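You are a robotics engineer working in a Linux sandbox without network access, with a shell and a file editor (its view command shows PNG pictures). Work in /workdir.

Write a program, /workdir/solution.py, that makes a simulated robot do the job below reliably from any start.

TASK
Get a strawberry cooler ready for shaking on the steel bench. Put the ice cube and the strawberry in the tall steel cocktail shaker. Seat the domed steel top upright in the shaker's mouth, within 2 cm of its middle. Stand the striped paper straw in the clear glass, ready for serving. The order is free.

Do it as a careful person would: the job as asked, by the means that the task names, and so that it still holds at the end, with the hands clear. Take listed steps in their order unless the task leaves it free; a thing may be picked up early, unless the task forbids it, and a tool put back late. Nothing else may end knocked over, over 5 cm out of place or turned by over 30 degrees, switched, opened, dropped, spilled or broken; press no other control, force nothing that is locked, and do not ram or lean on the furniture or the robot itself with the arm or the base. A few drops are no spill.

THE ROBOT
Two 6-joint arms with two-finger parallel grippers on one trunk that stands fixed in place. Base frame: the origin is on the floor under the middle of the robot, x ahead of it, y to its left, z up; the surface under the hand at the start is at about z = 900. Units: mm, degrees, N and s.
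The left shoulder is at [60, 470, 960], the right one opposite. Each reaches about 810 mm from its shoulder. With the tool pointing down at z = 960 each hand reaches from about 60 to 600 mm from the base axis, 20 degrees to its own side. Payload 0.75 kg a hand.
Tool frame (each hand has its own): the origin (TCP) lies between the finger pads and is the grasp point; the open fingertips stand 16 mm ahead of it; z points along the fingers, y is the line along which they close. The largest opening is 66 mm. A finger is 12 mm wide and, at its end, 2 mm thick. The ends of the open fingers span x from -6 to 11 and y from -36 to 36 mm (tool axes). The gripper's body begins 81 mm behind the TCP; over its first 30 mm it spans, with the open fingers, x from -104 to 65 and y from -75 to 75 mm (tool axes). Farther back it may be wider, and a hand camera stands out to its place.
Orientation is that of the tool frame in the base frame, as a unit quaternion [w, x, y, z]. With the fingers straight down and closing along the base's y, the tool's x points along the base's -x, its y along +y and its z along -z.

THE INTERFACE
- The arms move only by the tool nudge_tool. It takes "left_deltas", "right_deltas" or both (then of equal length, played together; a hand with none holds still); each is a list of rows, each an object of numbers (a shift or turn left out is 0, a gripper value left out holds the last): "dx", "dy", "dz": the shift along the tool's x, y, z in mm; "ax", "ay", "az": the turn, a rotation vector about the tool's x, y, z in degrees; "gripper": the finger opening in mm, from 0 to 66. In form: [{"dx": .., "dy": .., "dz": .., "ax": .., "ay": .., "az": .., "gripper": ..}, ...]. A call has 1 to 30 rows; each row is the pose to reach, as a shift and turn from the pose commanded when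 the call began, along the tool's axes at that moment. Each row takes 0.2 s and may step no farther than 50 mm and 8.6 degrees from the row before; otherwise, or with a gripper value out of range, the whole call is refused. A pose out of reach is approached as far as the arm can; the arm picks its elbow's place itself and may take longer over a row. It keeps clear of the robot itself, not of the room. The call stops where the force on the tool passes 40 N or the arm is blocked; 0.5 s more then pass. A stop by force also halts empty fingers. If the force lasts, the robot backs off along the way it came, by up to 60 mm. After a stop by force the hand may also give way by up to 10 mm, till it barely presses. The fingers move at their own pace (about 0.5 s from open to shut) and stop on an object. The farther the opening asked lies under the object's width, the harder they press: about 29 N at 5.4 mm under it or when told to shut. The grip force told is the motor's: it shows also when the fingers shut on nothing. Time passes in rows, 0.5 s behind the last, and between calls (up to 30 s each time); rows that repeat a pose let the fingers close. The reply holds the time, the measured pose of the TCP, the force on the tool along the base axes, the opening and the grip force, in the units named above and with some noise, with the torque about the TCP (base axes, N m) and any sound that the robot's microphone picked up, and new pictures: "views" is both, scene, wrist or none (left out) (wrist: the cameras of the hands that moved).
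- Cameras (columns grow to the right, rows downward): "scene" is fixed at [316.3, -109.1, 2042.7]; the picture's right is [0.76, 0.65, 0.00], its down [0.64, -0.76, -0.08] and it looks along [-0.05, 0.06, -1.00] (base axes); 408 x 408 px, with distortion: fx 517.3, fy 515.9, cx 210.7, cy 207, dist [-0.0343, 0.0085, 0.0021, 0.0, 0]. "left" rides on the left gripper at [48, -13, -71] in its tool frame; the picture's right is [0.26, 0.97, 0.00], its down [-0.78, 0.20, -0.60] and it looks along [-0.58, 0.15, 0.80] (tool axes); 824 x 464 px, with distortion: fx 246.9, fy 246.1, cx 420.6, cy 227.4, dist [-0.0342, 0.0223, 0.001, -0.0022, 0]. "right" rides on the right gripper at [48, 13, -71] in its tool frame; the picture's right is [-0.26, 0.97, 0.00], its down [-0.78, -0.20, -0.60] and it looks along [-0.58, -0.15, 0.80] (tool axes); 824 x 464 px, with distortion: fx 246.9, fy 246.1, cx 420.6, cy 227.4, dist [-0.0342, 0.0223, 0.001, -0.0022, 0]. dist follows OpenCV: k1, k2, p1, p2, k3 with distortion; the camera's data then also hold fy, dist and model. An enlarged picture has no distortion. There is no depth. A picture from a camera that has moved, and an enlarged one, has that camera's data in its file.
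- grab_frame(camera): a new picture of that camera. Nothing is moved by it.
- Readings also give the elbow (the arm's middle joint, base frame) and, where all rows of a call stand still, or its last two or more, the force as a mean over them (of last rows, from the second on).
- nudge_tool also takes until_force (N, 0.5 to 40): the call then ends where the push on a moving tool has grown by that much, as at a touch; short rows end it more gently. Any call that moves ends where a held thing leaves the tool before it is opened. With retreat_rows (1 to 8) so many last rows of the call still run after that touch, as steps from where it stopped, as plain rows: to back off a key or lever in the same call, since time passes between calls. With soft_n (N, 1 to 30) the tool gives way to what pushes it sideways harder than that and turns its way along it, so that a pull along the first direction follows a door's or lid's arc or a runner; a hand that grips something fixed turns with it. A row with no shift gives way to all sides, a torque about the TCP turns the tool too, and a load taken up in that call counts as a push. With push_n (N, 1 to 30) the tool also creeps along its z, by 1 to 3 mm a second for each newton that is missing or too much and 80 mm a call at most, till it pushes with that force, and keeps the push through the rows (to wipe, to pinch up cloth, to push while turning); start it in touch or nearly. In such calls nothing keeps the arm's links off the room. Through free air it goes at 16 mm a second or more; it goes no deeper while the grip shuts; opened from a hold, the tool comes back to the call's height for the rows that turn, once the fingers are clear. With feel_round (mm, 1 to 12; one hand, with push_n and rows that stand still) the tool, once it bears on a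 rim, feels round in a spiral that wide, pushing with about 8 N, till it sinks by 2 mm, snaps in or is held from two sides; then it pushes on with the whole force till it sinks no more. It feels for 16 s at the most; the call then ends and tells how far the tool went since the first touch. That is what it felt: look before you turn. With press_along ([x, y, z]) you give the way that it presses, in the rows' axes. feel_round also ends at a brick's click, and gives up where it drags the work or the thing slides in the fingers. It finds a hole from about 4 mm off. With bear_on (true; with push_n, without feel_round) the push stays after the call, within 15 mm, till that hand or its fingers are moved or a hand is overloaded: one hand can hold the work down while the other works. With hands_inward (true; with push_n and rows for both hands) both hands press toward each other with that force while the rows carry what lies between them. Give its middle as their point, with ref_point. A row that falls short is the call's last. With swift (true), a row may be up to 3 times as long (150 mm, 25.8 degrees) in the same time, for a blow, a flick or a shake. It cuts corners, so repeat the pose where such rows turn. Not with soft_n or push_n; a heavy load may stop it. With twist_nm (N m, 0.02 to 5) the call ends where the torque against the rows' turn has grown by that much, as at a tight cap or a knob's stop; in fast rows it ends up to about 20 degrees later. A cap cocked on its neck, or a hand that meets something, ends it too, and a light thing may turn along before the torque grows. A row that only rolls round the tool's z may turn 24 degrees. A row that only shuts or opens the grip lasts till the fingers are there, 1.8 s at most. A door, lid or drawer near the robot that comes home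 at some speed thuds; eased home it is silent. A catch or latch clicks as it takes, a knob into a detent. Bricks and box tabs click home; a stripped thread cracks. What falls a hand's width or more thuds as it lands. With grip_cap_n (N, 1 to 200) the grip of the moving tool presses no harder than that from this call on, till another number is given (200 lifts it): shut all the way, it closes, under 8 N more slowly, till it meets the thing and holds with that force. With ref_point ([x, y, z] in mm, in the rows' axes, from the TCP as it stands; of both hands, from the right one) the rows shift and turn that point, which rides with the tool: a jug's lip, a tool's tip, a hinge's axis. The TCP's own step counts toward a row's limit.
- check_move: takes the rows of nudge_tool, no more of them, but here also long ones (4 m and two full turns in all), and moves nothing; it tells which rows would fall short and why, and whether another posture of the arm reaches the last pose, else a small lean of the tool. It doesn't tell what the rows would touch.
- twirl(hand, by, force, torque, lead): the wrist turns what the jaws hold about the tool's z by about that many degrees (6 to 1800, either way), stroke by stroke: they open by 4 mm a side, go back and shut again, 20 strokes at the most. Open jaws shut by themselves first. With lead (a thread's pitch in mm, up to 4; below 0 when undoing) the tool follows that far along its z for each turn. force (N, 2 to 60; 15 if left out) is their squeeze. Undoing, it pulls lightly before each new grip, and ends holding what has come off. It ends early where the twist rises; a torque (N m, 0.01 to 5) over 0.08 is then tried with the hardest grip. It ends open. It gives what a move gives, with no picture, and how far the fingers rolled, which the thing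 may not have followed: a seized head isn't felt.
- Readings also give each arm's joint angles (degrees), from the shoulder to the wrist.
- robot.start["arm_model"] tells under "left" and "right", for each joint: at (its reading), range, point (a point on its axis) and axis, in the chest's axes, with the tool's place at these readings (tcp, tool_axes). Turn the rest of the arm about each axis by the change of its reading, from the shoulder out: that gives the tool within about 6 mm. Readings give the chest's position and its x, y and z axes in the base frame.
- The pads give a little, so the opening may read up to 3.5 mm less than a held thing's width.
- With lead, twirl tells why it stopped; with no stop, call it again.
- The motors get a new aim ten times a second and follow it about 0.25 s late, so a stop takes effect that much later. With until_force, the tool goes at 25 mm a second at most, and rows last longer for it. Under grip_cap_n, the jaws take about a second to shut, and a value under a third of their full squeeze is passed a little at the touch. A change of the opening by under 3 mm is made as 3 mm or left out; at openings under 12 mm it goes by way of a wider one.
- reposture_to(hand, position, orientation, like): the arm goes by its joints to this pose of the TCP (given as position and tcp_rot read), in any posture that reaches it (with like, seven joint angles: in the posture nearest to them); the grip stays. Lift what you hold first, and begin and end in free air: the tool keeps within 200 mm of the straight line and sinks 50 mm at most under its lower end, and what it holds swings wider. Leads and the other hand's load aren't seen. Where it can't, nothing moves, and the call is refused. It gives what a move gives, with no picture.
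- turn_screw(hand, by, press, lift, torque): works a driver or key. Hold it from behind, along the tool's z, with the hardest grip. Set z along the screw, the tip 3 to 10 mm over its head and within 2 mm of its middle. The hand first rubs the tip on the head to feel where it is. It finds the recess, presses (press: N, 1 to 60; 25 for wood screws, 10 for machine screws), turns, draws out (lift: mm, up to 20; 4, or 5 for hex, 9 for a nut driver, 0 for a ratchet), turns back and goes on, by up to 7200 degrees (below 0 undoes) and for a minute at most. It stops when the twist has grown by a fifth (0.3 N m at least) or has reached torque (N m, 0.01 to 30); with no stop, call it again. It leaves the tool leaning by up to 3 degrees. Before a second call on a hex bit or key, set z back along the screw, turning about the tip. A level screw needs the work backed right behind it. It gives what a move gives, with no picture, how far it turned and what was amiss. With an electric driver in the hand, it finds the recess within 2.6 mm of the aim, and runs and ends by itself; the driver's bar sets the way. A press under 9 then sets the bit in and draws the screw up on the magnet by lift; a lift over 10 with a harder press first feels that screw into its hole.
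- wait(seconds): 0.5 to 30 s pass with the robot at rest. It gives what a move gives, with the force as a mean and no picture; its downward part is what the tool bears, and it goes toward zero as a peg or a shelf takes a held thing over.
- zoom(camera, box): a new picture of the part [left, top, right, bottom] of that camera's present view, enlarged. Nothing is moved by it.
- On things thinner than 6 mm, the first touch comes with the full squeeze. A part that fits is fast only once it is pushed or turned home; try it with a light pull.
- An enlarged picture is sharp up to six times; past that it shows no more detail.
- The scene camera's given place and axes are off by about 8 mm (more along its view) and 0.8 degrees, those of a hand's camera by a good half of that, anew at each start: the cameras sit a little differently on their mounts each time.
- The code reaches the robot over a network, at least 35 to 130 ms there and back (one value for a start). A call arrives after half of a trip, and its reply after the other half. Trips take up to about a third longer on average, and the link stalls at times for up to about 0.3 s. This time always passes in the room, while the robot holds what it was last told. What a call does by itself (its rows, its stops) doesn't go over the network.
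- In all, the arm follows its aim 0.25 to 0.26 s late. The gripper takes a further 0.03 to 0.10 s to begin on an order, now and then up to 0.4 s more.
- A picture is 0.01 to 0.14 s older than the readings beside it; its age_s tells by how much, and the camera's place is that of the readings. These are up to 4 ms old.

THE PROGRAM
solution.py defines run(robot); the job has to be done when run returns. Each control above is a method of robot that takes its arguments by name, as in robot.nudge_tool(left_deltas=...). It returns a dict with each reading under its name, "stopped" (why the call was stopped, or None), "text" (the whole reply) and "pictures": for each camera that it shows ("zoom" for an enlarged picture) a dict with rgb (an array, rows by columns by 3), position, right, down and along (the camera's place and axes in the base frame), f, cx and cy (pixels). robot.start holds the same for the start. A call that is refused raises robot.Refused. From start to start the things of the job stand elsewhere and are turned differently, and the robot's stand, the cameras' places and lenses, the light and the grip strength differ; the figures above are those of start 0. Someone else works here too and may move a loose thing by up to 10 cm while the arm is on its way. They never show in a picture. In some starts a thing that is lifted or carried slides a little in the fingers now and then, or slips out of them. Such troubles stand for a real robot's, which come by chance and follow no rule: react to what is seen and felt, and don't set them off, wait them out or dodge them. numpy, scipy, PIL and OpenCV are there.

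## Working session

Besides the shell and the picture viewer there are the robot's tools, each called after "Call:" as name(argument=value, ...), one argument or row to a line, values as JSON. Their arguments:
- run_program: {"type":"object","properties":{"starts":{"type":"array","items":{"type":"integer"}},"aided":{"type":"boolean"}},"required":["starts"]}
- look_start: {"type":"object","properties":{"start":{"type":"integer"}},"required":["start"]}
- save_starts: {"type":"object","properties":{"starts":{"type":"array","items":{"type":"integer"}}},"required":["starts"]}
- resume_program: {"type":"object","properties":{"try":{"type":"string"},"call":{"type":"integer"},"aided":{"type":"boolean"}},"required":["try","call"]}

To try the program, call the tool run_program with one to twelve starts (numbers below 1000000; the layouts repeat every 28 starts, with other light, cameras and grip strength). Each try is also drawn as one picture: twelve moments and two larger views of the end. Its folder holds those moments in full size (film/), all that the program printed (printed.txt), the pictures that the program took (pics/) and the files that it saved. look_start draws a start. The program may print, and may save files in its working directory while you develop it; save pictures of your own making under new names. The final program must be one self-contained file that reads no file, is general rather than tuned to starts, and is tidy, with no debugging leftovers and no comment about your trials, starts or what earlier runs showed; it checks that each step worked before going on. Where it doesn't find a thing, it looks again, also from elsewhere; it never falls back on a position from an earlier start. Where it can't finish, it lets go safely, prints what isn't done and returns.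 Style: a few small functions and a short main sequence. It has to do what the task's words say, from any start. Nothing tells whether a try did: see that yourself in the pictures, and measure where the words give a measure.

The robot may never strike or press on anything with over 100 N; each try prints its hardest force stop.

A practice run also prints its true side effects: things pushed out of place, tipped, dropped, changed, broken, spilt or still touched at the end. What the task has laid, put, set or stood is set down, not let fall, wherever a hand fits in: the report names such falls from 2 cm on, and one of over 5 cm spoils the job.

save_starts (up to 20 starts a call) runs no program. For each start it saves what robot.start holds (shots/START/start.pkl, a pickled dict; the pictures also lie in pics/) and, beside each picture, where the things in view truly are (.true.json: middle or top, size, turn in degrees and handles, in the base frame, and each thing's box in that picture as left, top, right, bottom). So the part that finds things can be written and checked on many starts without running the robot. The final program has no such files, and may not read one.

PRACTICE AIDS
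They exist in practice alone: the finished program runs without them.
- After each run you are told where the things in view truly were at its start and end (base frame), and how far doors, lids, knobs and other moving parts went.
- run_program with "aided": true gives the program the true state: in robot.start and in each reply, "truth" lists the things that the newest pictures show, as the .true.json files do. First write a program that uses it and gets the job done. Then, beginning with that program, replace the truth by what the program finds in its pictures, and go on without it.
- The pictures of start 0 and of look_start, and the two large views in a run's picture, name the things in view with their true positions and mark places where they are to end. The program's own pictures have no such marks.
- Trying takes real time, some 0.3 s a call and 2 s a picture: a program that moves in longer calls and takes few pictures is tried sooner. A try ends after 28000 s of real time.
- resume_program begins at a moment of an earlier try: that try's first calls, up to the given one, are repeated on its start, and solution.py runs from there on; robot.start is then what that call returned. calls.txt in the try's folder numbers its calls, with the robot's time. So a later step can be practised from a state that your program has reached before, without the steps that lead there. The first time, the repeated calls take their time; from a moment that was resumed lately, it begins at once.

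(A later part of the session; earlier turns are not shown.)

Call:
run_program(
  starts=[1,2,7,23],
  aided=true,
)

```text
start 1: the program ran to its end; ended at 323 s after 199 calls; force stops 0; side effects: none; picture: runs/025_start1/film.png
truly, at the start (base frame, mm): ice cube middle [345.0, -280.0, 912.0], turned -95.0 degrees; cocktail shaker middle [435.0, -88.0, 971.0], turned -103.0 degrees; hulled strawberry middle [305.0, -108.0, 916.0], turned 111.0 degrees; shaker top middle [447.0, -336.0, 946.0], turned -135.0 degrees; paper straw middle [319.0, -4.0, 904.0], turned -93.0 degrees; water glass top [422.0, 91.0, 912.0], turned 149.0 degrees; probe thermometer middle [452.0, 385.0, 909.0], turned -93.0 degrees; microwave door middle [561.0, 296.0, 1051.0], turned to 0.0 degrees (shut 0.0, open 100.0); mini oven door middle [579.0, -343.0, 1044.0], turned to -0.0 degrees (shut 0.0, open 88.0); mini oven temperature dial middle [554.0, -562.0, 1093.0], turned to 0.0 degrees (shut 0.0, open 270.0); soup bowl middle [417.0, 788.0, 926.0], turned -92.0 degrees; mini oven timer dial middle [554.0, -562.0, 994.0], turned to 0.0 degrees (shut 0.0, open 270.0); microwave time dial middle [524.0, 53.0, 1057.0], turned to 0.0 degrees (shut 0.0, open 330.0)
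truly, at the end (base frame, mm): ice cube middle [442.0, -77.0, 916.0], turned -36.0 degrees; cocktail shaker middle [434.0, -88.0, 971.0], turned -103.0 degrees; hulled strawberry middle [427.0, -97.0, 917.0], turned -120.0 degrees; shaker top middle [447.0, -336.0, 946.0], turned -135.0 degrees; paper straw middle [415.0, 120.0, 999.0], turned 14.0 degrees; water glass top [422.0, 91.0, 912.0], turned 149.0 degrees; probe thermometer middle [452.0, 385.0, 909.0], turned -93.0 degrees; microwave door middle [561.0, 296.0, 1051.0], turned to 0.0 degrees (shut 0.0, open 100.0); mini oven temperature dial middle [554.0, -562.0, 1093.0], turned to 0.0 degrees (shut 0.0, open 270.0); mini oven door middle [579.0, -343.0, 1044.0], turned to -0.0 degrees (shut 0.0, open 88.0); mini oven timer dial middle [554.0, -562.0, 994.0], turned to 0.0 degrees (shut 0.0, open 270.0); water glass middle [422.0, 91.0, 949.0], turned 149.0 degrees
truly, parts that move: microwave door turns from 0 (shut) to 100 (open) degrees: 0 at the start, 0 to 0 on the way, 0 at the end; mini oven door turns from 0 (shut) to 88 (open) degrees: -0 at the start, -0 to -0 on the way, -0 at the end; mini oven temperature dial turns from 0 (shut) to 270 (open) degrees: 0 at the start, 0 to 0 on the way, 0 at the end; mini oven timer dial turns from 0 (shut) to 270 (open) degrees: 0 at the start, 0 to 0 on the way, 0 at the end; microwave time dial turns from 0 (shut) to 330 (open) degrees: 0 at the start, 0 to 0 on the way, 0 at the end; microwave stop button slides from 0 (shut) to 2 (open) mm: -0 at the start, -0 to -0 on the way, -0 at the end; microwave start button slides from 0 (shut) to 2 (open) mm: -0 at the start, -0 to -0 on the way, -0 at the end; microwave turntable turns from 0 (shut) to 90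 (open) degrees: 0 at the start, 0 to 0 on the way, 0 at the end
the top did not stay in sight
the top did not stay in sight

start 2: the program ran to its end; ended at 357 s after 259 calls; force stops 0; side effects: none; picture: runs/025_start2/film.png
truly, at the start (base frame, mm): ice cube middle [285.0, -88.0, 912.0], turned 61.0 degrees; cocktail shaker middle [433.0, -48.0, 971.0], turned -111.0 degrees; hulled strawberry middle [294.0, 3.0, 916.0], turned -148.0 degrees; shaker top middle [332.0, -215.0, 946.0], turned -50.0 degrees; paper straw middle [300.0, 43.0, 904.0], turned -87.0 degrees; water glass top [409.0, 125.0, 912.0], turned -78.0 degrees; probe thermometer middle [392.0, 444.0, 909.0], turned -87.0 degrees; microwave door middle [510.0, 366.0, 1051.0], turned to 0.0 degrees (shut 0.0, open 100.0); mini oven temperature dial middle [591.0, -488.0, 1093.0], turned to 0.0 degrees (shut 0.0, open 270.0); mini oven timer dial middle [591.0, -488.0, 994.0], turned to 0.0 degrees (shut 0.0, open 270.0); mini oven door middle [594.0, -268.0, 1044.0], turned to -0.0 degrees (shut 0.0, open 88.0); microwave time dial middle [498.0, 120.0, 1057.0], turned to 0.0 degrees (shut 0.0, open 330.0); water glass middle [409.0, 125.0, 949.0], turned -78.0 degrees; soup bowl middle [315.0, 840.0, 926.0], turned -86.0 degrees
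truly, at the end (base frame, mm): cocktail shaker middle [448.0, -47.0, 971.0], turned -111.0 degrees; shaker top middle [448.0, -47.0, 1078.0], turned -55.0 degrees; paper straw middle [384.0, 142.0, 998.0], turned 94.0 degrees; water glass top [409.0, 125.0, 912.0], turned -78.0 degrees; probe thermometer middle [392.0, 444.0, 909.0], turned -87.0 degrees; microwave door middle [510.0, 366.0, 1051.0], turned to 0.0 degrees (shut 0.0, open 100.0); mini oven temperature dial middle [591.0, -488.0, 1093.0], turned to 0.0 degrees (shut 0.0, open 270.0); microwave time dial middle [498.0, 120.0, 1057.0], turned to 0.0 degrees (shut 0.0, open 330.0); water glass middle [409.0, 125.0, 949.0], turned -78.0 degrees; mini oven door middle [594.0, -268.0, 1044.0], turned to -0.0 degrees (shut 0.0, open 88.0); mini oven timer dial middle [591.0, -488.0, 994.0], turned to 0.0 degrees (shut 0.0, open 270.0); microwave start button middle [508.0, 99.0, 950.0], slid to -0.0 (shut 0.0, open 2.0)
truly, parts that move: microwave door turns from 0 (shut) to 100 (open) degrees: 0 at the start, 0 to 0 on the way, 0 at the end; mini oven temperature dial turns from 0 (shut) to 270 (open) degrees: 0 at the start, 0 to 0 on the way, 0 at the end; mini oven timer dial turns from 0 (shut) to 270 (open) degrees: 0 at the start, 0 to 0 on the way, 0 at the end; mini oven door turns from 0 (shut) to 88 (open) degrees: -0 at the start, -0 to -0 on the way, -0 at the end; microwave time dial turns from 0 (shut) to 330 (open) degrees: 0 at the start, 0 to 0 on the way, 0 at the end; microwave start button slides from 0 (shut) to 2 (open) mm: -0 at the start, -0 to -0 on the way, -0 at the end; microwave stop button slides from 0 (shut) to 2 (open) mm: -0 at the start, -0 to -0 on the way, -0 at the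 end; microwave turntable turns from 0 (shut) to 90 (open) degrees: 0 at the start, 0 to 0 on the way, 0 at the end

start 7: the program ran to its end; ended at 292 s after 173 calls; force stops 0; side effects: none; picture: runs/025_start7/film.png
truly, at the start (base frame, mm): ice cube middle [457.0, -216.0, 912.0], turned -136.0 degrees; cocktail shaker middle [619.0, -139.0, 971.0], turned -176.0 degrees; hulled strawberry middle [493.0, -142.0, 916.0], turned -25.0 degrees; shaker top middle [606.0, -266.0, 946.0], turned -44.0 degrees; paper straw middle [508.0, 1.0, 904.0], turned -93.0 degrees; water glass top [549.0, 98.0, 912.0], turned -31.0 degrees; probe thermometer middle [645.0, 389.0, 909.0], turned -93.0 degrees
truly, at the end (base frame, mm): ice cube middle [630.0, -132.0, 916.0], turned -150.0 degrees; cocktail shaker middle [619.0, -139.0, 971.0], turned -176.0 degrees; hulled strawberry middle [608.0, -146.0, 922.0], turned -71.0 degrees; shaker top middle [606.0, -266.0, 946.0], turned -44.0 degrees; paper straw middle [534.0, 123.0, 1000.0], turned 43.0 degrees; water glass top [549.0, 98.0, 912.0], turned -31.0 degrees; probe thermometer middle [645.0, 389.0, 909.0], turned -93.0 degrees
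truly, parts that move: mini oven door turns from 0 (shut) to 88 (open) degrees: -0 at the start, -0 to -0 on the way, -0 at the end; microwave time dial turns from 0 (shut) to 330 (open) degrees: 0 at the start, 0 to 0 on the way, 0 at the end; microwave start button slides from 0 (shut) to 2 (open) mm: -0 at the start, -0 to -0 on the way, -0 at the end; microwave stop button slides from 0 (shut) to 2 (open) mm: -0 at the start, -0 to -0 on the way, -0 at the end; mini oven temperature dial turns from 0 (shut) to 270 (open) degrees: 0 at the start, 0 to 0 on the way, 0 at the end; microwave door turns from 0 (shut) to 100 (open) degrees: 0 at the start, 0 to 0 on the way, 0 at the end; microwave turntable turns from 0 (shut) to 90 (open) degrees: 0 at the start, 0 to 0 on the way, 0 at the end; mini oven timer dial turns from 0 (shut) to 270 (open) degrees: 0 at the start, 0 to 0 on the way, 0 at the end
the top did not stay in sight
the top did not stay in sight

start 23: the program ran to its end; ended at 410 s after 213 calls; force stops 0; side effects: none; picture: runs/025_start23/film.png
truly, at the start (base frame, mm): ice cube middle [472.0, -241.0, 912.0], turned 97.0 degrees; cocktail shaker middle [581.0, -8.0, 971.0], turned -87.0 degrees; hulled strawberry middle [500.0, 99.0, 916.0], turned -115.0 degrees; shaker top middle [538.0, -152.0, 946.0], turned -96.0 degrees; paper straw middle [475.0, 56.0, 904.0], turned -90.0 degrees; water glass top [617.0, 178.0, 912.0], turned -136.0 degrees; probe thermometer middle [591.0, 450.0, 909.0], turned -90.0 degrees; microwave door middle [704.0, 366.0, 1051.0], turned to -0.0 degrees (shut 0.0, open 100.0); mini oven temperature dial middle [734.0, -492.0, 1093.0], turned to 0.0 degrees (shut 0.0,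 open 270.0)
truly, at the end (base frame, mm): ice cube middle [621.0, -23.0, 916.0], turned 130.0 degrees; cocktail shaker middle [611.0, -32.0, 971.0], turned -87.0 degrees; hulled strawberry middle [599.0, -42.0, 917.0], turned -170.0 degrees; shaker top middle [538.0, -152.0, 946.0], turned -96.0 degrees; paper straw middle [475.0, 56.0, 904.0], turned -90.0 degrees; water glass top [617.0, 178.0, 912.0], turned -136.0 degrees; probe thermometer middle [591.0, 450.0, 909.0], turned -90.0 degrees
truly, parts that move: microwave door turns from 0 (shut) to 100 (open) degrees: -0 at the start, -0 to -0 on the way, -0 at the end; mini oven temperature dial turns from 0 (shut) to 270 (open) degrees: 0 at the start, 0 to 0 on the way, 0 at the end; mini oven door turns from 0 (shut) to 88 (open) degrees: -0 at the start, -0 to -0 on the way, -0 at the end; microwave time dial turns from 0 (shut) to 330 (open) degrees: 0 at the start, 0 to 0 on the way, 0 at the end; microwave start button slides from 0 (shut) to 2 (open) mm: -0 at the start, -0 to -0 on the way, -0 at the end; mini oven timer dial turns from 0 (shut) to 270 (open) degrees: 0 at the start, 0 to 0 on the way, 0 at the end; microwave stop button slides from 0 (shut) to 2 (open) mm: -0 at the start, -0 to -0 on the way, -0 at the end; microwave turntable turns from 0 (shut) to 90 (open) degrees: 0 at the start, 0 to 0 on the way, 0 at the end
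the top did not stay in sight
the top did not stay in sight
the straw is not in the fingers
the straw did not stay in sight
```

```bash
cd /workdir; for s in 1 2 7 23; do echo "== $s"; grep -E "survey|end;|truth moved|STOP|heard" runs/025_start$s/trace.txt | cut -c1-250; done; grep "find top" runs/025_start{1,7,23}/trace.txt | grep "(30" | cut -c10- | head -12; sed -n '/plan to the top/,/plan to the straw/p' runs/025_start2/trace.txt | grep -v -E "plan to look|travel left" | cut -c1-150 | head -70
```

```text
== 1
[36 62s] survey [ 0.4  0.1  0.3 -1.1  0.6 -0.2  4.9 -2.2  7.3  0.   0.   0. ] [-0.9 -0.   0.2  2.6  1.5  1.4  2.7  4.4  7.8  0.1  0.1 -0. ] straw [-4.7 -2. ] strawberry [-4.6 -2.5] ice [-4.6 -1.4] shaker [-4.9 -2.4] top [-4.9 -0.9] glass [-6.2 -3. ]
[56 119s]    heard: thud
[199 323s] end; real 658.83 cpu 79.58
== 2
[36 62s] survey [-0.1 -0.1 -0.   3.  -2.   0.9  0.4  1.1  2.  -0.1 -0.   0.1] [ -0.9   0.1  -0.1  -0.5   2.3  -1.9   2.2   3.2 -15.6   0.1   0.1   0.1] straw [-0.8  5.1] strawberry [-0.2  5.7] ice [1.4 5.2] shaker [0.4 7.5] top [3.5 6.9] glass [-3.8 
[57 118s]    heard: thud
[122 193s]   truth moved ice [442.0, -38.0, 916.0] [451.0, -33.0, 916.0] 0
[122 193s]   truth moved shaker [434.0, -48.0, 971.0] [442.0, -43.0, 971.0] 0
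[122 193s]   truth moved strawberry [425.0, -56.0, 923.0] [433.0, -51.0, 922.0] 13
[156 232s]   truth moved ice [451.0, -33.0, 917.0] [462.0, -39.0, 916.0] 0
[156 232s]   truth moved shaker [444.0, -44.0, 972.0] [453.0, -49.0, 971.0] 0
[156 232s]   truth moved strawberry [434.0, -51.0, 923.0] [445.0, -58.0, 922.0] 13
[190 271s]   truth moved ice [462.0, -39.0, 916.0] [458.0, -37.0, 917.0] 3
[190 271s]   truth moved shaker [454.0, -49.0, 971.0] [448.0, -47.0, 971.0] 0
[190 271s]   truth moved strawberry [445.0, -58.0, 922.0] [439.0, -55.0, 922.0] 7
[259 357s] end; real 787.89 cpu 79.37
== 7
[36 60s] survey [-1.5  0.2 -0.3  2.1  2.4  3.7 -1.5 -3.1 -6.   0.  -0.2 -0. ] [ 2.6  0.8 -0.9 -5.6 -1.5 -0.2  7.3  2.   4.3 -0.5  0.3  0.3] strawberry [-2.9 -3.7] ice [-3.4 -3.5] shaker [-2.9 -5.4] glass [-0.8 -3.1]
[53 113s]   truth moved shaker [619.0, -139.0, 971.0] [616.0, -141.0, 972.0] 2
[54 114s]    heard: thud
[55 115s]   truth moved shaker [616.0, -141.0, 972.0] [619.0, -139.0, 971.0] 0
[64 128s]   truth moved strawberry [493.0, -142.0, 916.0] [491.0, -140.0, 916.0] 0
[76 141s]   truth moved shaker [616.0, -141.0, 972.0] [619.0, -139.0, 971.0] 0
[173 292s] end; real 618.46 cpu 79.40
== 23
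[36 61s] survey [-1.6  0.  -0.2  4.3  0.7  4.1  4.7 -2.9 -0.1 -0.2  0.2  0.2] [-0.9 -0.2  0.2  2.4 -0.  -1.8 -0.9 -3.7 -3.9 -0.6 -0.1  0.1] straw [0.7 0. ] strawberry [ 0.6 -0.2] ice [0.7 1.4] shaker [0.  0.5] top [0.1 0.7] glass [ 0.5 -0.5]
[58 119s]    heard: thud
[90 169s]   truth moved ice [590.0, -3.0, 916.0] [620.0, -26.0, 916.0] 0
[90 169s]   truth moved shaker [581.0, -8.0, 971.0] [611.0, -31.0, 971.0] 0
[93 172s]    heard: thud
[94 174s]   truth moved shaker [609.0, -30.0, 972.0] [611.0, -33.0, 971.0] 1
[213 410s] end; real 804.05 cpu 108.48
start1/trace.txt:[82 152s] find top [25] (30, 30) score 0.58 vis 1.00 err [-7.2 -2.1  0.4]
start1/trace.txt:[84 153s] find top [26] (30, 30) score 0.41 vis 1.00 err [ 9.3 -1.9  0.6]
start1/trace.txt:[92 167s] find top [30] (30, 30) score 0.54 vis 0.91 err [-6.4 -2.3  0.4]
start1/trace.txt:[94 168s] find top [31] (30, 30) score 0.24 vis 1.00 err [ 6.7 -1.7  0.6]
start1/trace.txt:[100 177s] find top [34] (30, 30) score 0.48 vis 0.97 err [-2.9 -1.6  0.7]
start1/trace.txt:[102 178s] find top [35] (30, 30) score 0.40 vis 1.00 err [10.  -2.   0.7]
start1/trace.txt:[110 192s] find top [39] (30, 30) score 0.56 vis 0.89 err [-6.4 -2.3  0.4]
start1/trace.txt:[112 193s] find top [40] (30, 30) score 0.32 vis 0.98 err [ 7.4 -1.1  0.7]
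start1/trace.txt:[120 207s] find top [44] (30, 30) score 0.60 vis 1.00 err [-7.  -2.3  0.5]
start1/trace.txt:[122 208s] find top [45] (30, 30) score 0.35 vis 1.00 err [ 8.7 -1.3  0.4]
start1/trace.txt:[130 222s] find top [49] (30, 30) score 0.52 vis 0.90 err [-6.4 -2.4  0.4]
start1/trace.txt:[132 223s] find top [50] (30, 30) score 0.39 vis 1.00 err [ 9.2 -2.1  0.5]
[81 146s] plan to the top 1.39
[82 149s] travel right [ 257. -237. 1080.] h20 l40 off [ 0.8  0.3 -9.3] cost 11.36
[83 149s] find top [25] (30, 30) score 0.51 vis 0.92 err [-0.3  5.8  0.5]
[84 151s] travel right [ 303. -220. 1022.] h20 l40 off [-0.4 -0.   4. ] cost 16.79
[85 151s] find top [26] (30, 30) score 0.36 vis 0.97 err [22.  13.2  0.7]
[86 153s] travel right [ 314. -161. 1190.] h-10 l0 off [-0.5  1.   6. ] cost 65.14
[87 153s] find top [27] (180, 360) score 0.70 vis 1.00 err [3.2 6.6 0.5]
[88 157s] travel right [ 173. -151. 1120.] h60 l55 off [-3.3  2.9 -8.6] cost 66.02
[89 157s] find top [27, 28] (180, 360) score 0.58 vis 1.91 err [3.2 6.7 0.4]
[89 157s] plan to the top 1.39
[90 159s] travel right [ 257. -237. 1080.] h20 l40 off [-1.4 -2.2  6.3] cost 9.26
[91 159s] find top [29] (30, 30) score 0.60 vis 0.73 err [2.9 6.2 0.5]
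[92 161s] travel right [ 302. -220. 1022.] h20 l40 off [-0.  -4.6 -1.1] cost 16.52
[93 161s] find top [30] (30, 30) score 0.32 vis 1.00 err [22.6 14.1  0.7]
[94 164s] travel right [ 314. -161. 1190.] h-10 l0 off [ 2.   2.9 -0.6] cost 65.26
[95 164s] find top [31] (180, 360) score 0.72 vis 1.00 err [2.7 6.6 0.5]
[96 166s] travel right [ 173. -151. 1120.] h60 l55 off [-0.7 -0.9 -4. ] cost 62.05
[97 166s] find top [31, 32] (180, 360) score 0.58 vis 1.93 err [2.7 6.6 0.6]
[97 166s] plan to the top 1.39
[98 170s] travel right [ 293. -280. 1080.] h60 l40 off [ 1.3 -2.   2.1] cost 9.34
[99 170s] find top [33] (30, 30) score 0.54 vis 0.71 err [1.9 4.1 0.6]
[100 171s] travel right [ 317. -239. 1022.] h60 l40 off [-2.2 -2.2 -1.2] cost 16.43
[101 171s] find top [34] (30, 30) score 0.55 vis 0.65 err [0.8 3.1 0.4]
[102 172s] move right [ 328. -220.  992.] h60 l40 off [-0.7  1.2 -0.3] [0.6, -1.8, 7.8]
[103 173s] move right [ 333. -212.  980.] h60 l40 off [ 1.3 -0.4 -0.6] [-8.4, -7.0, -0.2]
[104 174s] grip right 0 -> 44.50 33.00
[105 175s] move right [ 334. -211. 1020.] h60 l40 off [-0.7 -1.4 -2. ] [2.4, 1.8, -11.4]
[105 175s] plan to set down the top 0.07
[106 178s] travel right [ 435.  -39. 1142.] h51 l40 off [-9.8 -2.4 21.3] cost 12.87
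[115 186s] find shaker [36, 38, 40] (30, 30) score 0.84 vis 2.11 err [ 1.1  7.9 -0.2]
[115 186s] pinpoint shaker [36, 38, 40] score 0.84 [433.9 -39.9 899.9] tilt [-0.  -0.2] err [ 0.9  7.9 -0.1] 0
[115 186s] pinpoint top [36, 38, 40] score 0.56 [ 427.7  -37.1 1080.4] tilt [-0.2 -1.9] err [0.5 7.3 0.8] 2
[116 187s] move right [ 431.  -42. 1139.] h49 l40 off [  6.7   6.3 -13.8] [2.3, 1.9, 8.7]
[117 188s] move right [ 431.  -42. 1134.] h49 l40 off [ 3.1  3.1 -9. ] [14.2, 15.5, 11.0]
[118 189s] move right [ 431.  -42. 1130.] h49 l40 off [-0.   1.3 -7.5] [13.3, 15.9, 8.3]
[119 190s] move right [ 431.  -42. 1127.] h49 l40 off [-0.2 -0.1 -5.1] [14.6, 16.7, 7.6]
[120 191s] move right [ 431.  -42. 1123.] h49 l40 off [ 0.4 -0.6 -1.4] [13.9, 17.3, 8.0]
[121 192s] move right [ 431.  -42. 1118.] h49 l40 off [ 0.2 -1.1  3.2] [12.8, 16.3, 9.9]
[122 193s]   truth moved ice [442.0, -38.0, 916.0] [451.0, -33.0, 916.0] 0
[122 193s]   truth moved shaker [434.0, -48.0, 971.0] [442.0, -43.0, 971.0] 0
[122 193s]   truth moved strawberry [425.0, -56.0, 923.0] [433.0, -51.0, 922.0] 13
[122 193s] move right [ 432.  -43. 1136.] h49 l41 off [ 3.   0.4 -3.3] [-12.6, -15.2, -12.5]
[122 193s] plan to set down the top 0.05
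[123 194s] travel right [ 432.  -42. 1145.] h49 l40 off [-0.3  0.4 -5.8] cost 13.91
[132 202s] find shaker [42, 44, 46] (30, 30) score 0.62 vis 2.15 err [ 1.3  7.8 -0.6]
[133 205s] travel right [ 250. -400. 1170.] h15 l10 off [ 1.1  1.  -1.6] cost 11.69
[135 208s] find shaker [47] (180, 360) score 0.34 vis 0.29 err [0.6 6.7 0. ]
[137 210s] find shaker [47, 48] (180, 360) score 0.73 vis 1.18 err [0.9 6.  0.5]
[139 214s] find shaker [47, 48, 49] (180, 360) score 0.62 vis 2.08 err [1.8 5.4 0.3]
[139 214s] plan to set down the top 0.14
[140 217s] travel right [ 441.  -39. 1145.] h49 l40 off [-1.2 -2.6 -0.4] cost 12.65
[149 225s] find shaker [51, 53, 55] (30, 30) score 0.67 vis 2.10 err [ 2.1  7.  -0.3]
[149 225s] pinpoint shaker [51, 53, 55] score 0.67 [444.7 -36.7 899.9] tilt [-0.4  0.3] err [ 2.2  6.7 -0.1] 0
[149 225s] pinpoint top [51, 53, 55] score 0.63 [ 442.9  -40.6 1061.5] tilt [ 0.7 -0.2] err [1.4 6.2 0. ] 1
[150 226s] move right [ 440.  -37. 1139.] h48 l40 off [ 1.9 -1.1  0.7] [1.4, 0.4, 5.7]
[151 227s] move right [ 440.  -37. 1134.] h48 l40 off [ 0.2  2.1 -0.9] [15.4, 18.0, 10.0]
[152 228s] move right [ 440.  -37. 1130.] h48 l40 off [ 0.4  0.4 -1.7] [16.3, 18.5, 9.5]
[153 229s] move right [ 440.  -37. 1127.] h48 l40 off [-0.4 -0.5  0.1] [16.4, 17.1, 8.7]
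[154 230s] move right [ 440.  -37. 1123.] h48 l40 off [0.3 0.3 1.2] [12.9, 13.8, 4.2]
[155 231s] move right [ 440.  -37. 1118.] h48 l40 off [ 1.8 -2.   3.9] [13.1, 17.6, 9.6]
[156 232s]   truth moved ice [451.0, -33.0, 917.0] [462.0, -39.0, 916.0] 0
[156 232s]   truth moved shaker [444.0, -44.0, 972.0] [453.0, -49.0, 971.0] 0
[156 232s]   truth moved strawberry [434.0, -51.0, 923.0] [445.0, -58.0, 922.0] 13
[156 232s] move right [ 442.  -39. 1137.] h48 l40 off [ 2.2  1.1 -0.7] [-13.2, -15.7, -11.8]
[156 232s] plan to set down the top 0.15
[157 233s] travel right [ 440.  -37. 1145.] h48 l40 off [-0.6 -0.1  3.4] cost 13.87
[166 241s] find shaker [57, 59, 61] (30, 30) score 0.63 vis 2.18 err [0.3 7.8 0.5]
[167 244s] travel right [ 250. -400. 1170.] h15 l10 off [-1.1  1.4 -4.1] cost 11.72
[169 246s] find shaker [62] (180, 360) score 0.27 vis 1.00 err [ 62.4 336.7   0. ]
[171 249s] find shaker [62, 63] (180, 360) score 0.68 vis 1.12 err [-0.8  5.8  0.5]
```

```bash
cd /workdir && wc -l src/* && cat src/a_geometry.py src/b_vision.py
```

```text
  164 src/a_geometry.py
  220 src/b_vision.py
   43 src/c_calib.py
  140 src/d_arm.py
  182 src/e_bench.py
  232 src/f_steps.py
  981 total
"""Gets a strawberry cooler ready for shaking.

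Both hands first look over the bench. That finds the things and calibrates the arms and cameras.
Then the ice and the strawberry go into the shaker, its top is seated and the straw is stood in
the glass. Poses are 4 x 4 matrices in the base frame; units are mm, degrees and N.
"""
from itertools import product

import cv2
import numpy as np
from numpy.linalg import inv, norm
from scipy.optimize import least_squares
from scipy.spatial.distance import cdist
from scipy.spatial.transform import Rotation

BENCH = 900.0
WORK_AREA = (180, 360)
UP = np.array([0.0, 0.0, 1.0])
SIDES = {'left': 1, 'right': -1}

# Round things as (height, radius) along their axis, and the sharp circles that show on them.
PROFILES = {
    'straw': [(-100, 0), (-100, 4), (100, 4), (100, 0)],
    'strawberry': [(0, 0), (0, 9), (3, 13), (8, 15.1), (13, 14), (20, 11.4), (27, 7.4), (32, 2.5), (32, 0)],
    'shaker': [(0, 0), (0, 30), (142, 42), (142, 0)],
    'top': [(0, 0), (0, 39), (10, 40), (10, 42.5), (15, 42.5), (26, 39), (38, 33), (53, 21),
            (60, 21), (60, 23), (88, 22), (93, 18), (93, 0)],
    'glass': [(0, 0), (0, 29), (98, 37.5), (98, 0)],
}
HEIGHTS = {'straw': 0, 'strawberry': 32, 'ice': 24, 'shaker': 142, 'top': 93, 'glass': 98}
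RADII = {'straw': 4, 'strawberry': 16, 'ice': 16, 'shaker': 42, 'top': 43, 'glass': 38}
WIDTHS = {'straw': (4, 10), 'strawberry': (20, 35), 'ice': (19, 35), 'top': (38, 50)}
CIRCLES = {
    'straw': [(band + edge, 4) for band in range(-84, 85, 24) for edge in (-4.8, 4.8)],
    'strawberry': [],
    'shaker': [(142, 41.5)],
    'top': [(10, 42.5), (15, 42.5), (60, 23)],
    'glass': [(98, 36.7)],
}
# The top is held this far over its foot, and the straw this far from its middle.
CAP, STRAW_GRIP = 76, 82
ICE_HALF, ICE_ROUNDING = 11.8, 4.5
SURE = {'straw': 0.55, 'strawberry': 0.6, 'ice': 0.62, 'shaker': 0.45, 'top': 0.38, 'glass': 0.42}
YAWS = {'ice': range(0, 90, 15), 'straw': range(-90, 90, 2)}
# How far a pose may differ from its guess: shifts along and turns about the base axes.
ON_BENCH = (20, 20, 0.5, 0.3, 0.3, 20)
ANYHOW = (20, 20, 20, 5, 5, 20)
# How far the six joint readings, and the place and axes of a hand's camera, may be off.
ARM_SPREAD = (1, 1, 1, 2.5, 2.5, 2.5, 6, 6, 8, 0.45, 0.45, 0.45)
# Corners of one finger in the tool frame, with the jaws shut.
FINGER_HULL = np.array([(-1, 0, 16), (11, 0, 16), (-24, 24, -37), (18, 21, -25), (18, 45, -50),
                        (-28, 6, -53), (26, 6, -53), (-28, 6, -100), (-28, 45, -100), (26, 6, -75)])
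# Points on one half of the hand, for keeping it clear of things.
FINGER = np.array([(x, y, z) for z, y, xs in ((16, 2, (-1, 11)), (2, 8, (-7, 13)), (-11, 14, (-12, 16)),
                                              (-24, 20, (-18, 18)), (-37, 22, (-24, 21)), (-53, 28, (-28, 28))) for x in xs])
BODY = np.array([*product((-22, 22), (38, 76), (-76, -101)), *product((-118, -75), (0, 27), (-97, -138)),
                 *product((65,), (0, 30), (-74, -96)), *product((-35, 35), (0, 35), (-150, -200, -235))])
JOINT_RANGE = np.array([(-170, -100, 24, -170, 10, -172), (170, 68, 175, 170, 125, 172)])
JOINT_PLAY = np.array([0.35, 0, 0.85, 0.3, 0.45, 0.4])
# The near lower right corners of the room that the appliances take up, seen from the straw's first place.
APPLIANCES = ((165, 10, 310), (222, -900, 300))
# Where the left hand looks from: place as seen from the straw, heading, lean and roll. The right mirrors it.
LOOKOUTS = ((0, 140, 290, 10, 0, 0), (-140, 120, 220, -60, 55, -40), (30, 290, 220, -100, 55, -40),
            (-110, 40, 220, 15, 35, 30), (-60, 180, 230, -40, 15, 0), (-30, 100, 220, -40, 55, 90),
            (40, 170, 230, 30, 45, 150), (20, 40, 230, -90, 45, -150))


class Trouble(Exception):
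    """A step did not go as planned."""


# ---------------------------------------------------------------- geometry

def shift(offset):
    pose = np.tile(np.eye(4), np.shape(offset)[:-1] + (1, 1))
    pose[..., :3, 3] = offset
    return pose


def turn(vector):
    pose = np.tile(np.eye(4), np.shape(vector)[:-1] + (1, 1))
    pose[..., :3, :3] = Rotation.from_rotvec(vector, degrees=True).as_matrix()
    return pose


def step_to_pose(step):
    return shift(step[:3]) @ turn(step[3:])


def pose_to_step(pose):
    return np.r_[pose[:3, 3], Rotation.from_matrix(pose[:3, :3]).as_rotvec(degrees=True)]


def place(pose):
    return pose[:3, 3]


def nudged(pose, step):
    """A pose shifted along the base axes and turned about them on the spot."""
    return shift(place(pose)) @ step_to_pose(step) @ shift(-place(pose)) @ pose


def apply(pose, points):
    return np.asarray(points) @ pose[:3, :3].T + place(pose)


def middle(name, pose):
    return apply(pose, UP * HEIGHTS[name] / 2)


def unit(vectors):
    return vectors / (norm(vectors, axis=-1, keepdims=True) + 1e-9)


def heading(vector):
    return np.degrees(np.arctan2(vector[1], vector[0]))


def aligning(axis, wanted):
    """The least turn that brings an axis to the direction wanted."""
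    return turn(unit(np.cross(axis, wanted)) * angle_between(axis, wanted))


def angle_between(first, second):
    return np.degrees(np.arctan2(norm(np.cross(first, second)), first @ second))


def grid(*spans):
    """All combinations of the values from -half to half, for each (half, step)."""
    axes = [np.arange(-half, half + step / 2, step) for half, step in spans]
    return np.stack(np.meshgrid(*axes, indexing='ij'), -1).reshape(-1, len(spans))


def tool_at(point, towards, lean, roll=0.0):
    """The tool at a point, its fingers leaning from straight down towards a heading."""
    return shift(point) @ turn(UP * towards) @ turn([0, 180 - lean, 0]) @ turn(UP * roll)


def shoulder(side):
    return np.array([60.0, 470.0 * SIDES[side], 960.0])


def links(side, joints):
    """Poses of the elbow and the tool at these six joint angles."""
    spin = -SIDES[side] * UP
    base, upper, fore, roll, pitch, twist = turn(np.array([spin, (0, 1, 0), (0, 1, 0), spin, (0, 1, 0), spin])
                                                 * np.asarray(joints)[:, None])
    elbow = shift(shoulder(side)) @ base @ upper @ shift([60, 0, 300]) @ fore
    return elbow, elbow @ shift(UP * 300) @ roll @ pitch @ twist @ shift(UP * 199.8)


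def joints_for(side, tool):
    """The joint angles that give a tool pose, or None where it is out of reach."""
    wrist = apply(tool, UP * -199.8) - shoulder(side)
    out, span, upper = norm(wrist[:2]), norm(wrist), np.hypot(60, 300)
    if not 50 < span < upper + 300:
        return None
    rise = np.arctan2(out, wrist[2]) - np.arccos((upper ** 2 + span ** 2 - 300 ** 2) / (2 * upper * span))
    fore = np.degrees(np.arctan2(out - upper * np.sin(rise), wrist[2] - upper * np.cos(rise)))
    rise = np.degrees(rise - np.arctan2(60, 300))
    hand = (turn(UP * heading(wrist)) @ turn([0, fore, 0])).T @ tool
    spin = -SIDES[side]
    return np.array([spin * heading(wrist), rise, fore - rise, spin * heading(hand[:, 2]),
                     np.degrees(np.arccos(np.clip(hand[2, 2], -1, 1))), spin * heading(hand[2] * [-1, 1, 0, 0])])


# ---------------------------------------------------------------- outlines

def round_lines(name, eye):
    """The silhouette and the sharp circles of a round thing, as rows of points."""
    z, r = np.transpose(PROFILES[name])
    dz, dr = np.diff(z), np.diff(r)
    graze = np.arccos(np.clip((r[1:] * dz + dr * (eye[2] - z[1:])) / (norm(eye[:2]) * dz + 1e-9), -1, 1))
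    knots = np.column_stack([z.repeat(2)[1:-1], r.repeat(2)[1:-1], graze.repeat(2)])
    pieces = [(a, b) for a, b in zip(knots, knots[1:]) if np.sin((a[2] + b[2]) / 2) > 1e-6]
    pieces = np.array(pieces + [((*circle, 0), (*circle, np.pi)) for circle in CIRCLES[name]])
    pieces = np.concatenate([pieces, pieces * [1, 1, -1]])
    z, r, angle = np.linspace(pieces[:, 0], pieces[:, 1], 25).T
    angle += np.radians(heading(eye))
    return np.stack([r * np.cos(angle), r * np.sin(angle), z], -1)


def cube_lines(eye):
    """The silhouette of the ice cube, whose edges are rounded."""
    core, lines = ICE_HALF - ICE_ROUNDING, []
    for axis, first, second in product(range(3), (-1, 1), (-1, 1)):
        along, a, b = np.roll(np.eye(3), axis, 0) * [[1], [first], [second]]
        view = eye - UP * ICE_HALF - (core + ICE_ROUNDING / 2) * (a + b)
        if (view @ a) * (view @ b) < 0:
            centre = core * (a + b) + ICE_ROUNDING * unit(a * abs(view @ b) + b * abs(view @ a))
            lines.append(np.linspace(centre - core * along, centre + core * along, 25))
    return np.array(lines) + UP * ICE_HALF


def outline(shot, name, seen, count):
    """Evenly spread visible edge points of a thing at a pose in the camera's frame, with their normals."""
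    eye = place(inv(seen))
    lines = cube_lines(eye) if name == 'ice' else round_lines(name, eye)
    points, steps = lines[:, :-1].reshape(-1, 3), np.diff(lines, axis=1).reshape(-1, 3)
    points = points + steps / 2
    rays = unit(eye - points)
    lengths = norm(np.cross(steps, rays), axis=1)
    if name in PROFILES:
        probes = points + np.geomspace(1.5, 100, 9)[:, None, None] * rays
        radii = np.interp(probes[..., 2], *np.transpose(PROFILES[name]))
        lengths *= (norm(probes[..., :2], axis=-1) > radii - 0.3).all(0)
    chosen = np.searchsorted(lengths.cumsum(), (np.arange(count) + 0.5) / count * lengths.sum())
    points, steps = points[chosen], steps[chosen]
    along = unit(shot.project(seen, points + steps / 2) - shot.project(seen, points))
    return points, along[:, ::-1] * [1, -1]


# ---------------------------------------------------------------- pictures

class Shot:
    """A picture without its distortion, its edges and colours, and the camera that took it."""

    def __init__(self, picture, side=None, joints=None, opening=None):
        self.side, self.joints, self.opening = side, joints, opening
        camera = shift(picture['position'])
        camera[:3, :3] = Rotation.from_matrix(np.transpose([picture[k] for k in ('right', 'down', 'along')])).as_matrix()
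        self.view = inv(camera)
        self.mount = inv(links(side, joints)[1]) @ camera if side else None
        self.lens = np.array([[picture['f'], 0, picture['cx']],
                              [0, picture.get('fy', picture['f']), picture['cy']], [0, 0, 1]])
        rgb = np.dstack([picture['rgb'], np.ones(picture['rgb'].shape[:2])]).astype(np.float32)
        rgb = cv2.undistort(rgb, self.lens, np.array(picture.get('dist', np.zeros(5)), float))
        self.frame = cv2.erode(np.uint8(rgb[..., 3] > 0.99), np.ones((7, 7)))
        self.clear = self.frame.copy()
        colour = cv2.GaussianBlur(np.log(rgb[..., :3] + 40), (0, 0), 0.9)
        self.light = colour.mean(2)
        self.tints = {'strawberry': np.clip(colour @ np.float32([5, -8, 3]) - 1.5, 0, 2),
                      'ice': colour @ np.float32([-22, 7, 15])}
        gx, gy = cv2.Sobel(colour, -1, 1, 0) / 8, cv2.Sobel(colour, -1, 0, 1) / 8
        self.edges = np.dstack([(gx * gx - gy * gy).mean(2), (2 * gx * gy).mean(2), (gx * gx + gy * gy).mean(2)])
        self.grain = max(4 * np.percentile(self.edges[..., 2][self.frame > 0], 25), 0.004 ** 2)
        self.blurred = {}

    def view_with(self, errors):
        """From base to camera frame, given the offsets of the arm's joints and the camera's mounting error."""
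        return inv(links(self.side, self.joints + errors[:6])[1] @ self.mount @ step_to_pose(errors[6:]))

    def correct(self, errors):
        self.view, self.clear = self.view_with(errors), self.frame.copy()
        for sign in (-1, 1):
            self.hide(inv(self.mount @ step_to_pose(errors[6:])), (FINGER_HULL + [0, self.opening / 2, 0]) * [1, sign, 1])
        return self

    def project(self, seen, points):
        """Pixels of points for one pose, or for many poses, in the camera's frame."""
        rays = np.tensordot(self.lens @ seen[..., :3, :], np.c_[points, np.ones(len(points))].T, 1)
        return np.moveaxis(rays[..., :2, :] / np.maximum(rays[..., 2:, :], 1), -2, -1)

    def hide(self, seen, points):
        """Marks what lies behind a convex body as not seen."""
        hull = cv2.convexHull(np.int32(self.project(seen, points).clip(-20000, 20000)))
        cv2.fillConvexPoly(self.clear, hull, 0)
        cv2.polylines(self.clear, [hull], True, 0, 7)

    def edge_field(self, blur):
        """Edge directions as doubled angles, with strong and faint edges counting nearly alike."""
        if blur not in self.blurred:
            field = self.edges[..., :2] / (self.edges[..., 2:] + np.float32(2 * self.grain))
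            self.blurred[blur] = cv2.GaussianBlur(field, (0, 0), blur) * np.hypot(1, blur / 2).item()
        return self.blurred[blur]


def sample(image, pixels, how=cv2.INTER_LINEAR):
    return cv2.remap(image, np.float32(pixels[..., 0]), np.float32(pixels[..., 1]), how)


def doubled(normals):
    return np.c_[normals[:, 0] ** 2 - normals[:, 1] ** 2, 2 * normals.prod(1)]


def likeness(shot, name, poses, step):
    """How much the picture looks like the thing at each of many poses, a step apart."""
    seen = shot.view @ poses
    typical = seen[len(seen) // 2]
    if typical[2, 3] < 30:
        return np.zeros(len(seen))
    if name == 'straw':
        pixels = shot.project(seen, np.outer(np.arange(-96, 97, 12), UP))
        light = sample(shot.light, pixels)
        bands = (np.minimum(light[:, :-1:2], light[:, 2::2]) - light[:, 1::2]) / 0.4
        return (bands.clip(-1, 1) * sample(shot.clear, pixels)[:, 1::2]).mean(1)
    points, normals = outline(shot, name, typical, int(120 / step))
    pixels = shot.project(seen, points)
    blur = int(np.clip(0.5 * step * shot.lens[0, 0] / typical[2, 3], 1, 5))
    votes = np.einsum('nkc,kc->nk', sample(shot.edge_field(blur), pixels), np.float32(doubled(normals)))
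    if name in shot.tints:
        outward = 0.2 * (pixels - pixels.mean(1, keepdims=True))
        contrast = sample(shot.tints[name], pixels - outward) - sample(shot.tints[name], pixels + outward)
        votes = 0.25 * votes + 0.75 * contrast.clip(-1, 1)
    return (votes * sample(shot.clear, pixels)).mean(1)


class Match:
    """The edges of a picture that lie within some millimetres of a thing's outline."""

    def __init__(self, shot, name, seen, reach):
        self.scale = np.clip(shot.lens[0, 0] / max(seen[2, 3], 1), 1, 5)
        points, normals = outline(shot, name, seen, int(80 * self.scale))
        pixels = shot.project(seen, points)
        reach = max(reach * self.scale, 1)
        offsets = np.arange(-np.ceil(reach) - 1, np.ceil(reach) + 2)
        edges = sample(shot.edges, pixels[:, None] + offsets[:, None] * normals[:, None], cv2.INTER_CUBIC)
        power = np.einsum('kmc,kc->km', edges[..., :2], doubled(normals)).clip(1e-9)
        before, here, after = power[:, :-2], power[:, 1:-1], power[:, 2:]
        peaks = offsets[1:-1] + (after - before) / (4 * here - 2 * before - 2 * after + 1e-12)
        good = (here >= np.maximum(before, after)) & (here > shot.grain) & (here > 0.7 * edges[:, 1:-1, 2])
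        merit = good * (np.abs(peaks) <= reach) * here ** 0.2 / (1 + (peaks / reach) ** 2)
        visible = sample(shot.clear, pixels[None])[0] > 0
        found = visible & merit.any(1)
        self.shot, self.name, self.points, self.normals = shot, name, points[found], normals[found]
        self.pixels = (pixels + np.take_along_axis(peaks, merit.argmax(1)[:, None], 1) * normals)[found]
        self.visible, self.found = visible.mean(), found.mean()

    def misfit(self, seen):
        gaps = ((self.shot.project(seen, self.points) - self.pixels) * self.normals).sum(1)
        return gaps / self.scale ** 0.5


def solve(matches, poses, spread, start):
    """The parameters whose poses fit the matches best, with outliers counting little."""
    def misfit(x):
        seen = poses(x)
        gaps = np.concatenate([match.misfit(seen[match.shot, match.name]) for match in matches])
        return np.r_[gaps / (1 + gaps ** 2) ** 0.35, x / spread]
    return least_squares(misfit, start, x_scale=spread, method='lm', ftol=1e-3, xtol=1e-3).x


def refine(poses, spread, start, reaches):
    """Fits parameters to edges; poses(parameters) maps (shot, name) to a pose in that camera's frame."""
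    def matches(x, reach):
        return [Match(shot, name, seen, reach) for (shot, name), seen in poses(x).items()]
    for reach in reaches:
        start = solve(matches(start, reach), poses, np.array(spread), start)
    return start, matches(start, 0.8)


class Sighting:
    """A thing's pose fitted to pictures, and how well they bear it out, from 0 to 1."""

    def __init__(self, name, shots, guess, spread, reaches=(4, 2.5, 1.5, 1)):
        step, matches = refine(lambda x: {(shot, name): shot.view @ nudged(guess, x) for shot in shots},
                               spread, np.zeros(6), reaches)
        self.pose = nudged(guess, step)
        self.visible = sum(match.visible for match in matches)
        evidence = sum(match.found + likeness(match.shot, name, self.pose[None], 2.5)[0] for match in matches)
        self.score = evidence / 2 / max(self.visible, 0.7)
        self.margin = self.score - SURE[name]


def resting(name, yaw):
    pose = shift(UP * BENCH) @ turn(UP * yaw)
    return pose @ shift(UP * 4) @ turn([0, 90, 0]) if name == 'straw' else pose


def likeliest(name, shots, poses, step):
    votes = sum(likeness(shot, name, poses, step) for shot in shots)
    return votes.max(), poses[votes.argmax()].copy()


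def find(name, shots, centre, half, spread=ON_BENCH, taken=()):
    """The best sighting of a thing on the bench within half (x, y) of a centre, off the places taken."""
    cell = shift(grid((30, 2.5), (30, 2.5), (0, 1)))
    spots = grid((half[0] - 30, 60), (half[1] - 30, 60), (0, 1)) + [*centre[:2], 0]
    peaks = [likeliest(name, shots, cell @ (shift(spot) @ resting(name, yaw)), 2.5)
             for spot in spots for yaw in YAWS.get(name, [0])]
    peaks = sorted((peak for peak in peaks if all(norm(place(peak[1]) - spot) > RADII[name] + radius - 12
                                                  for spot, radius in taken)), key=lambda peak: -peak[0])
    return max((Sighting(name, shots, pose, spread) for votes, pose in peaks[:6]
                if votes >= peaks[0][0] - 0.15 * len(shots)), key=lambda sighting: sighting.margin)


def pinpoint(name, shots, guess, half, rise, tilt):
    """A close sighting of a steel thing near a guess; searching first keeps it off the reflections."""
    for step, share in ((2, 1), (1, 0.4), (0.6, 0.2)):
        moves = shift(grid((half * share, step), (half * share, step), (rise * share, step)))
        guess = likeliest(name, shots, moves @ guess, step)[1]
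        turns = turn(grid((tilt * share, step / 2), (tilt * share, step / 2), (0, 1)))
        guess = likeliest(name, shots, guess @ shift(UP * 25) @ turns @ shift(UP * -25), step)[1]
    return Sighting(name, shots, guess, (5, 5, 5, tilt + 0.2, tilt + 0.2, 1), (1.2, 0.8, 0.6))
```

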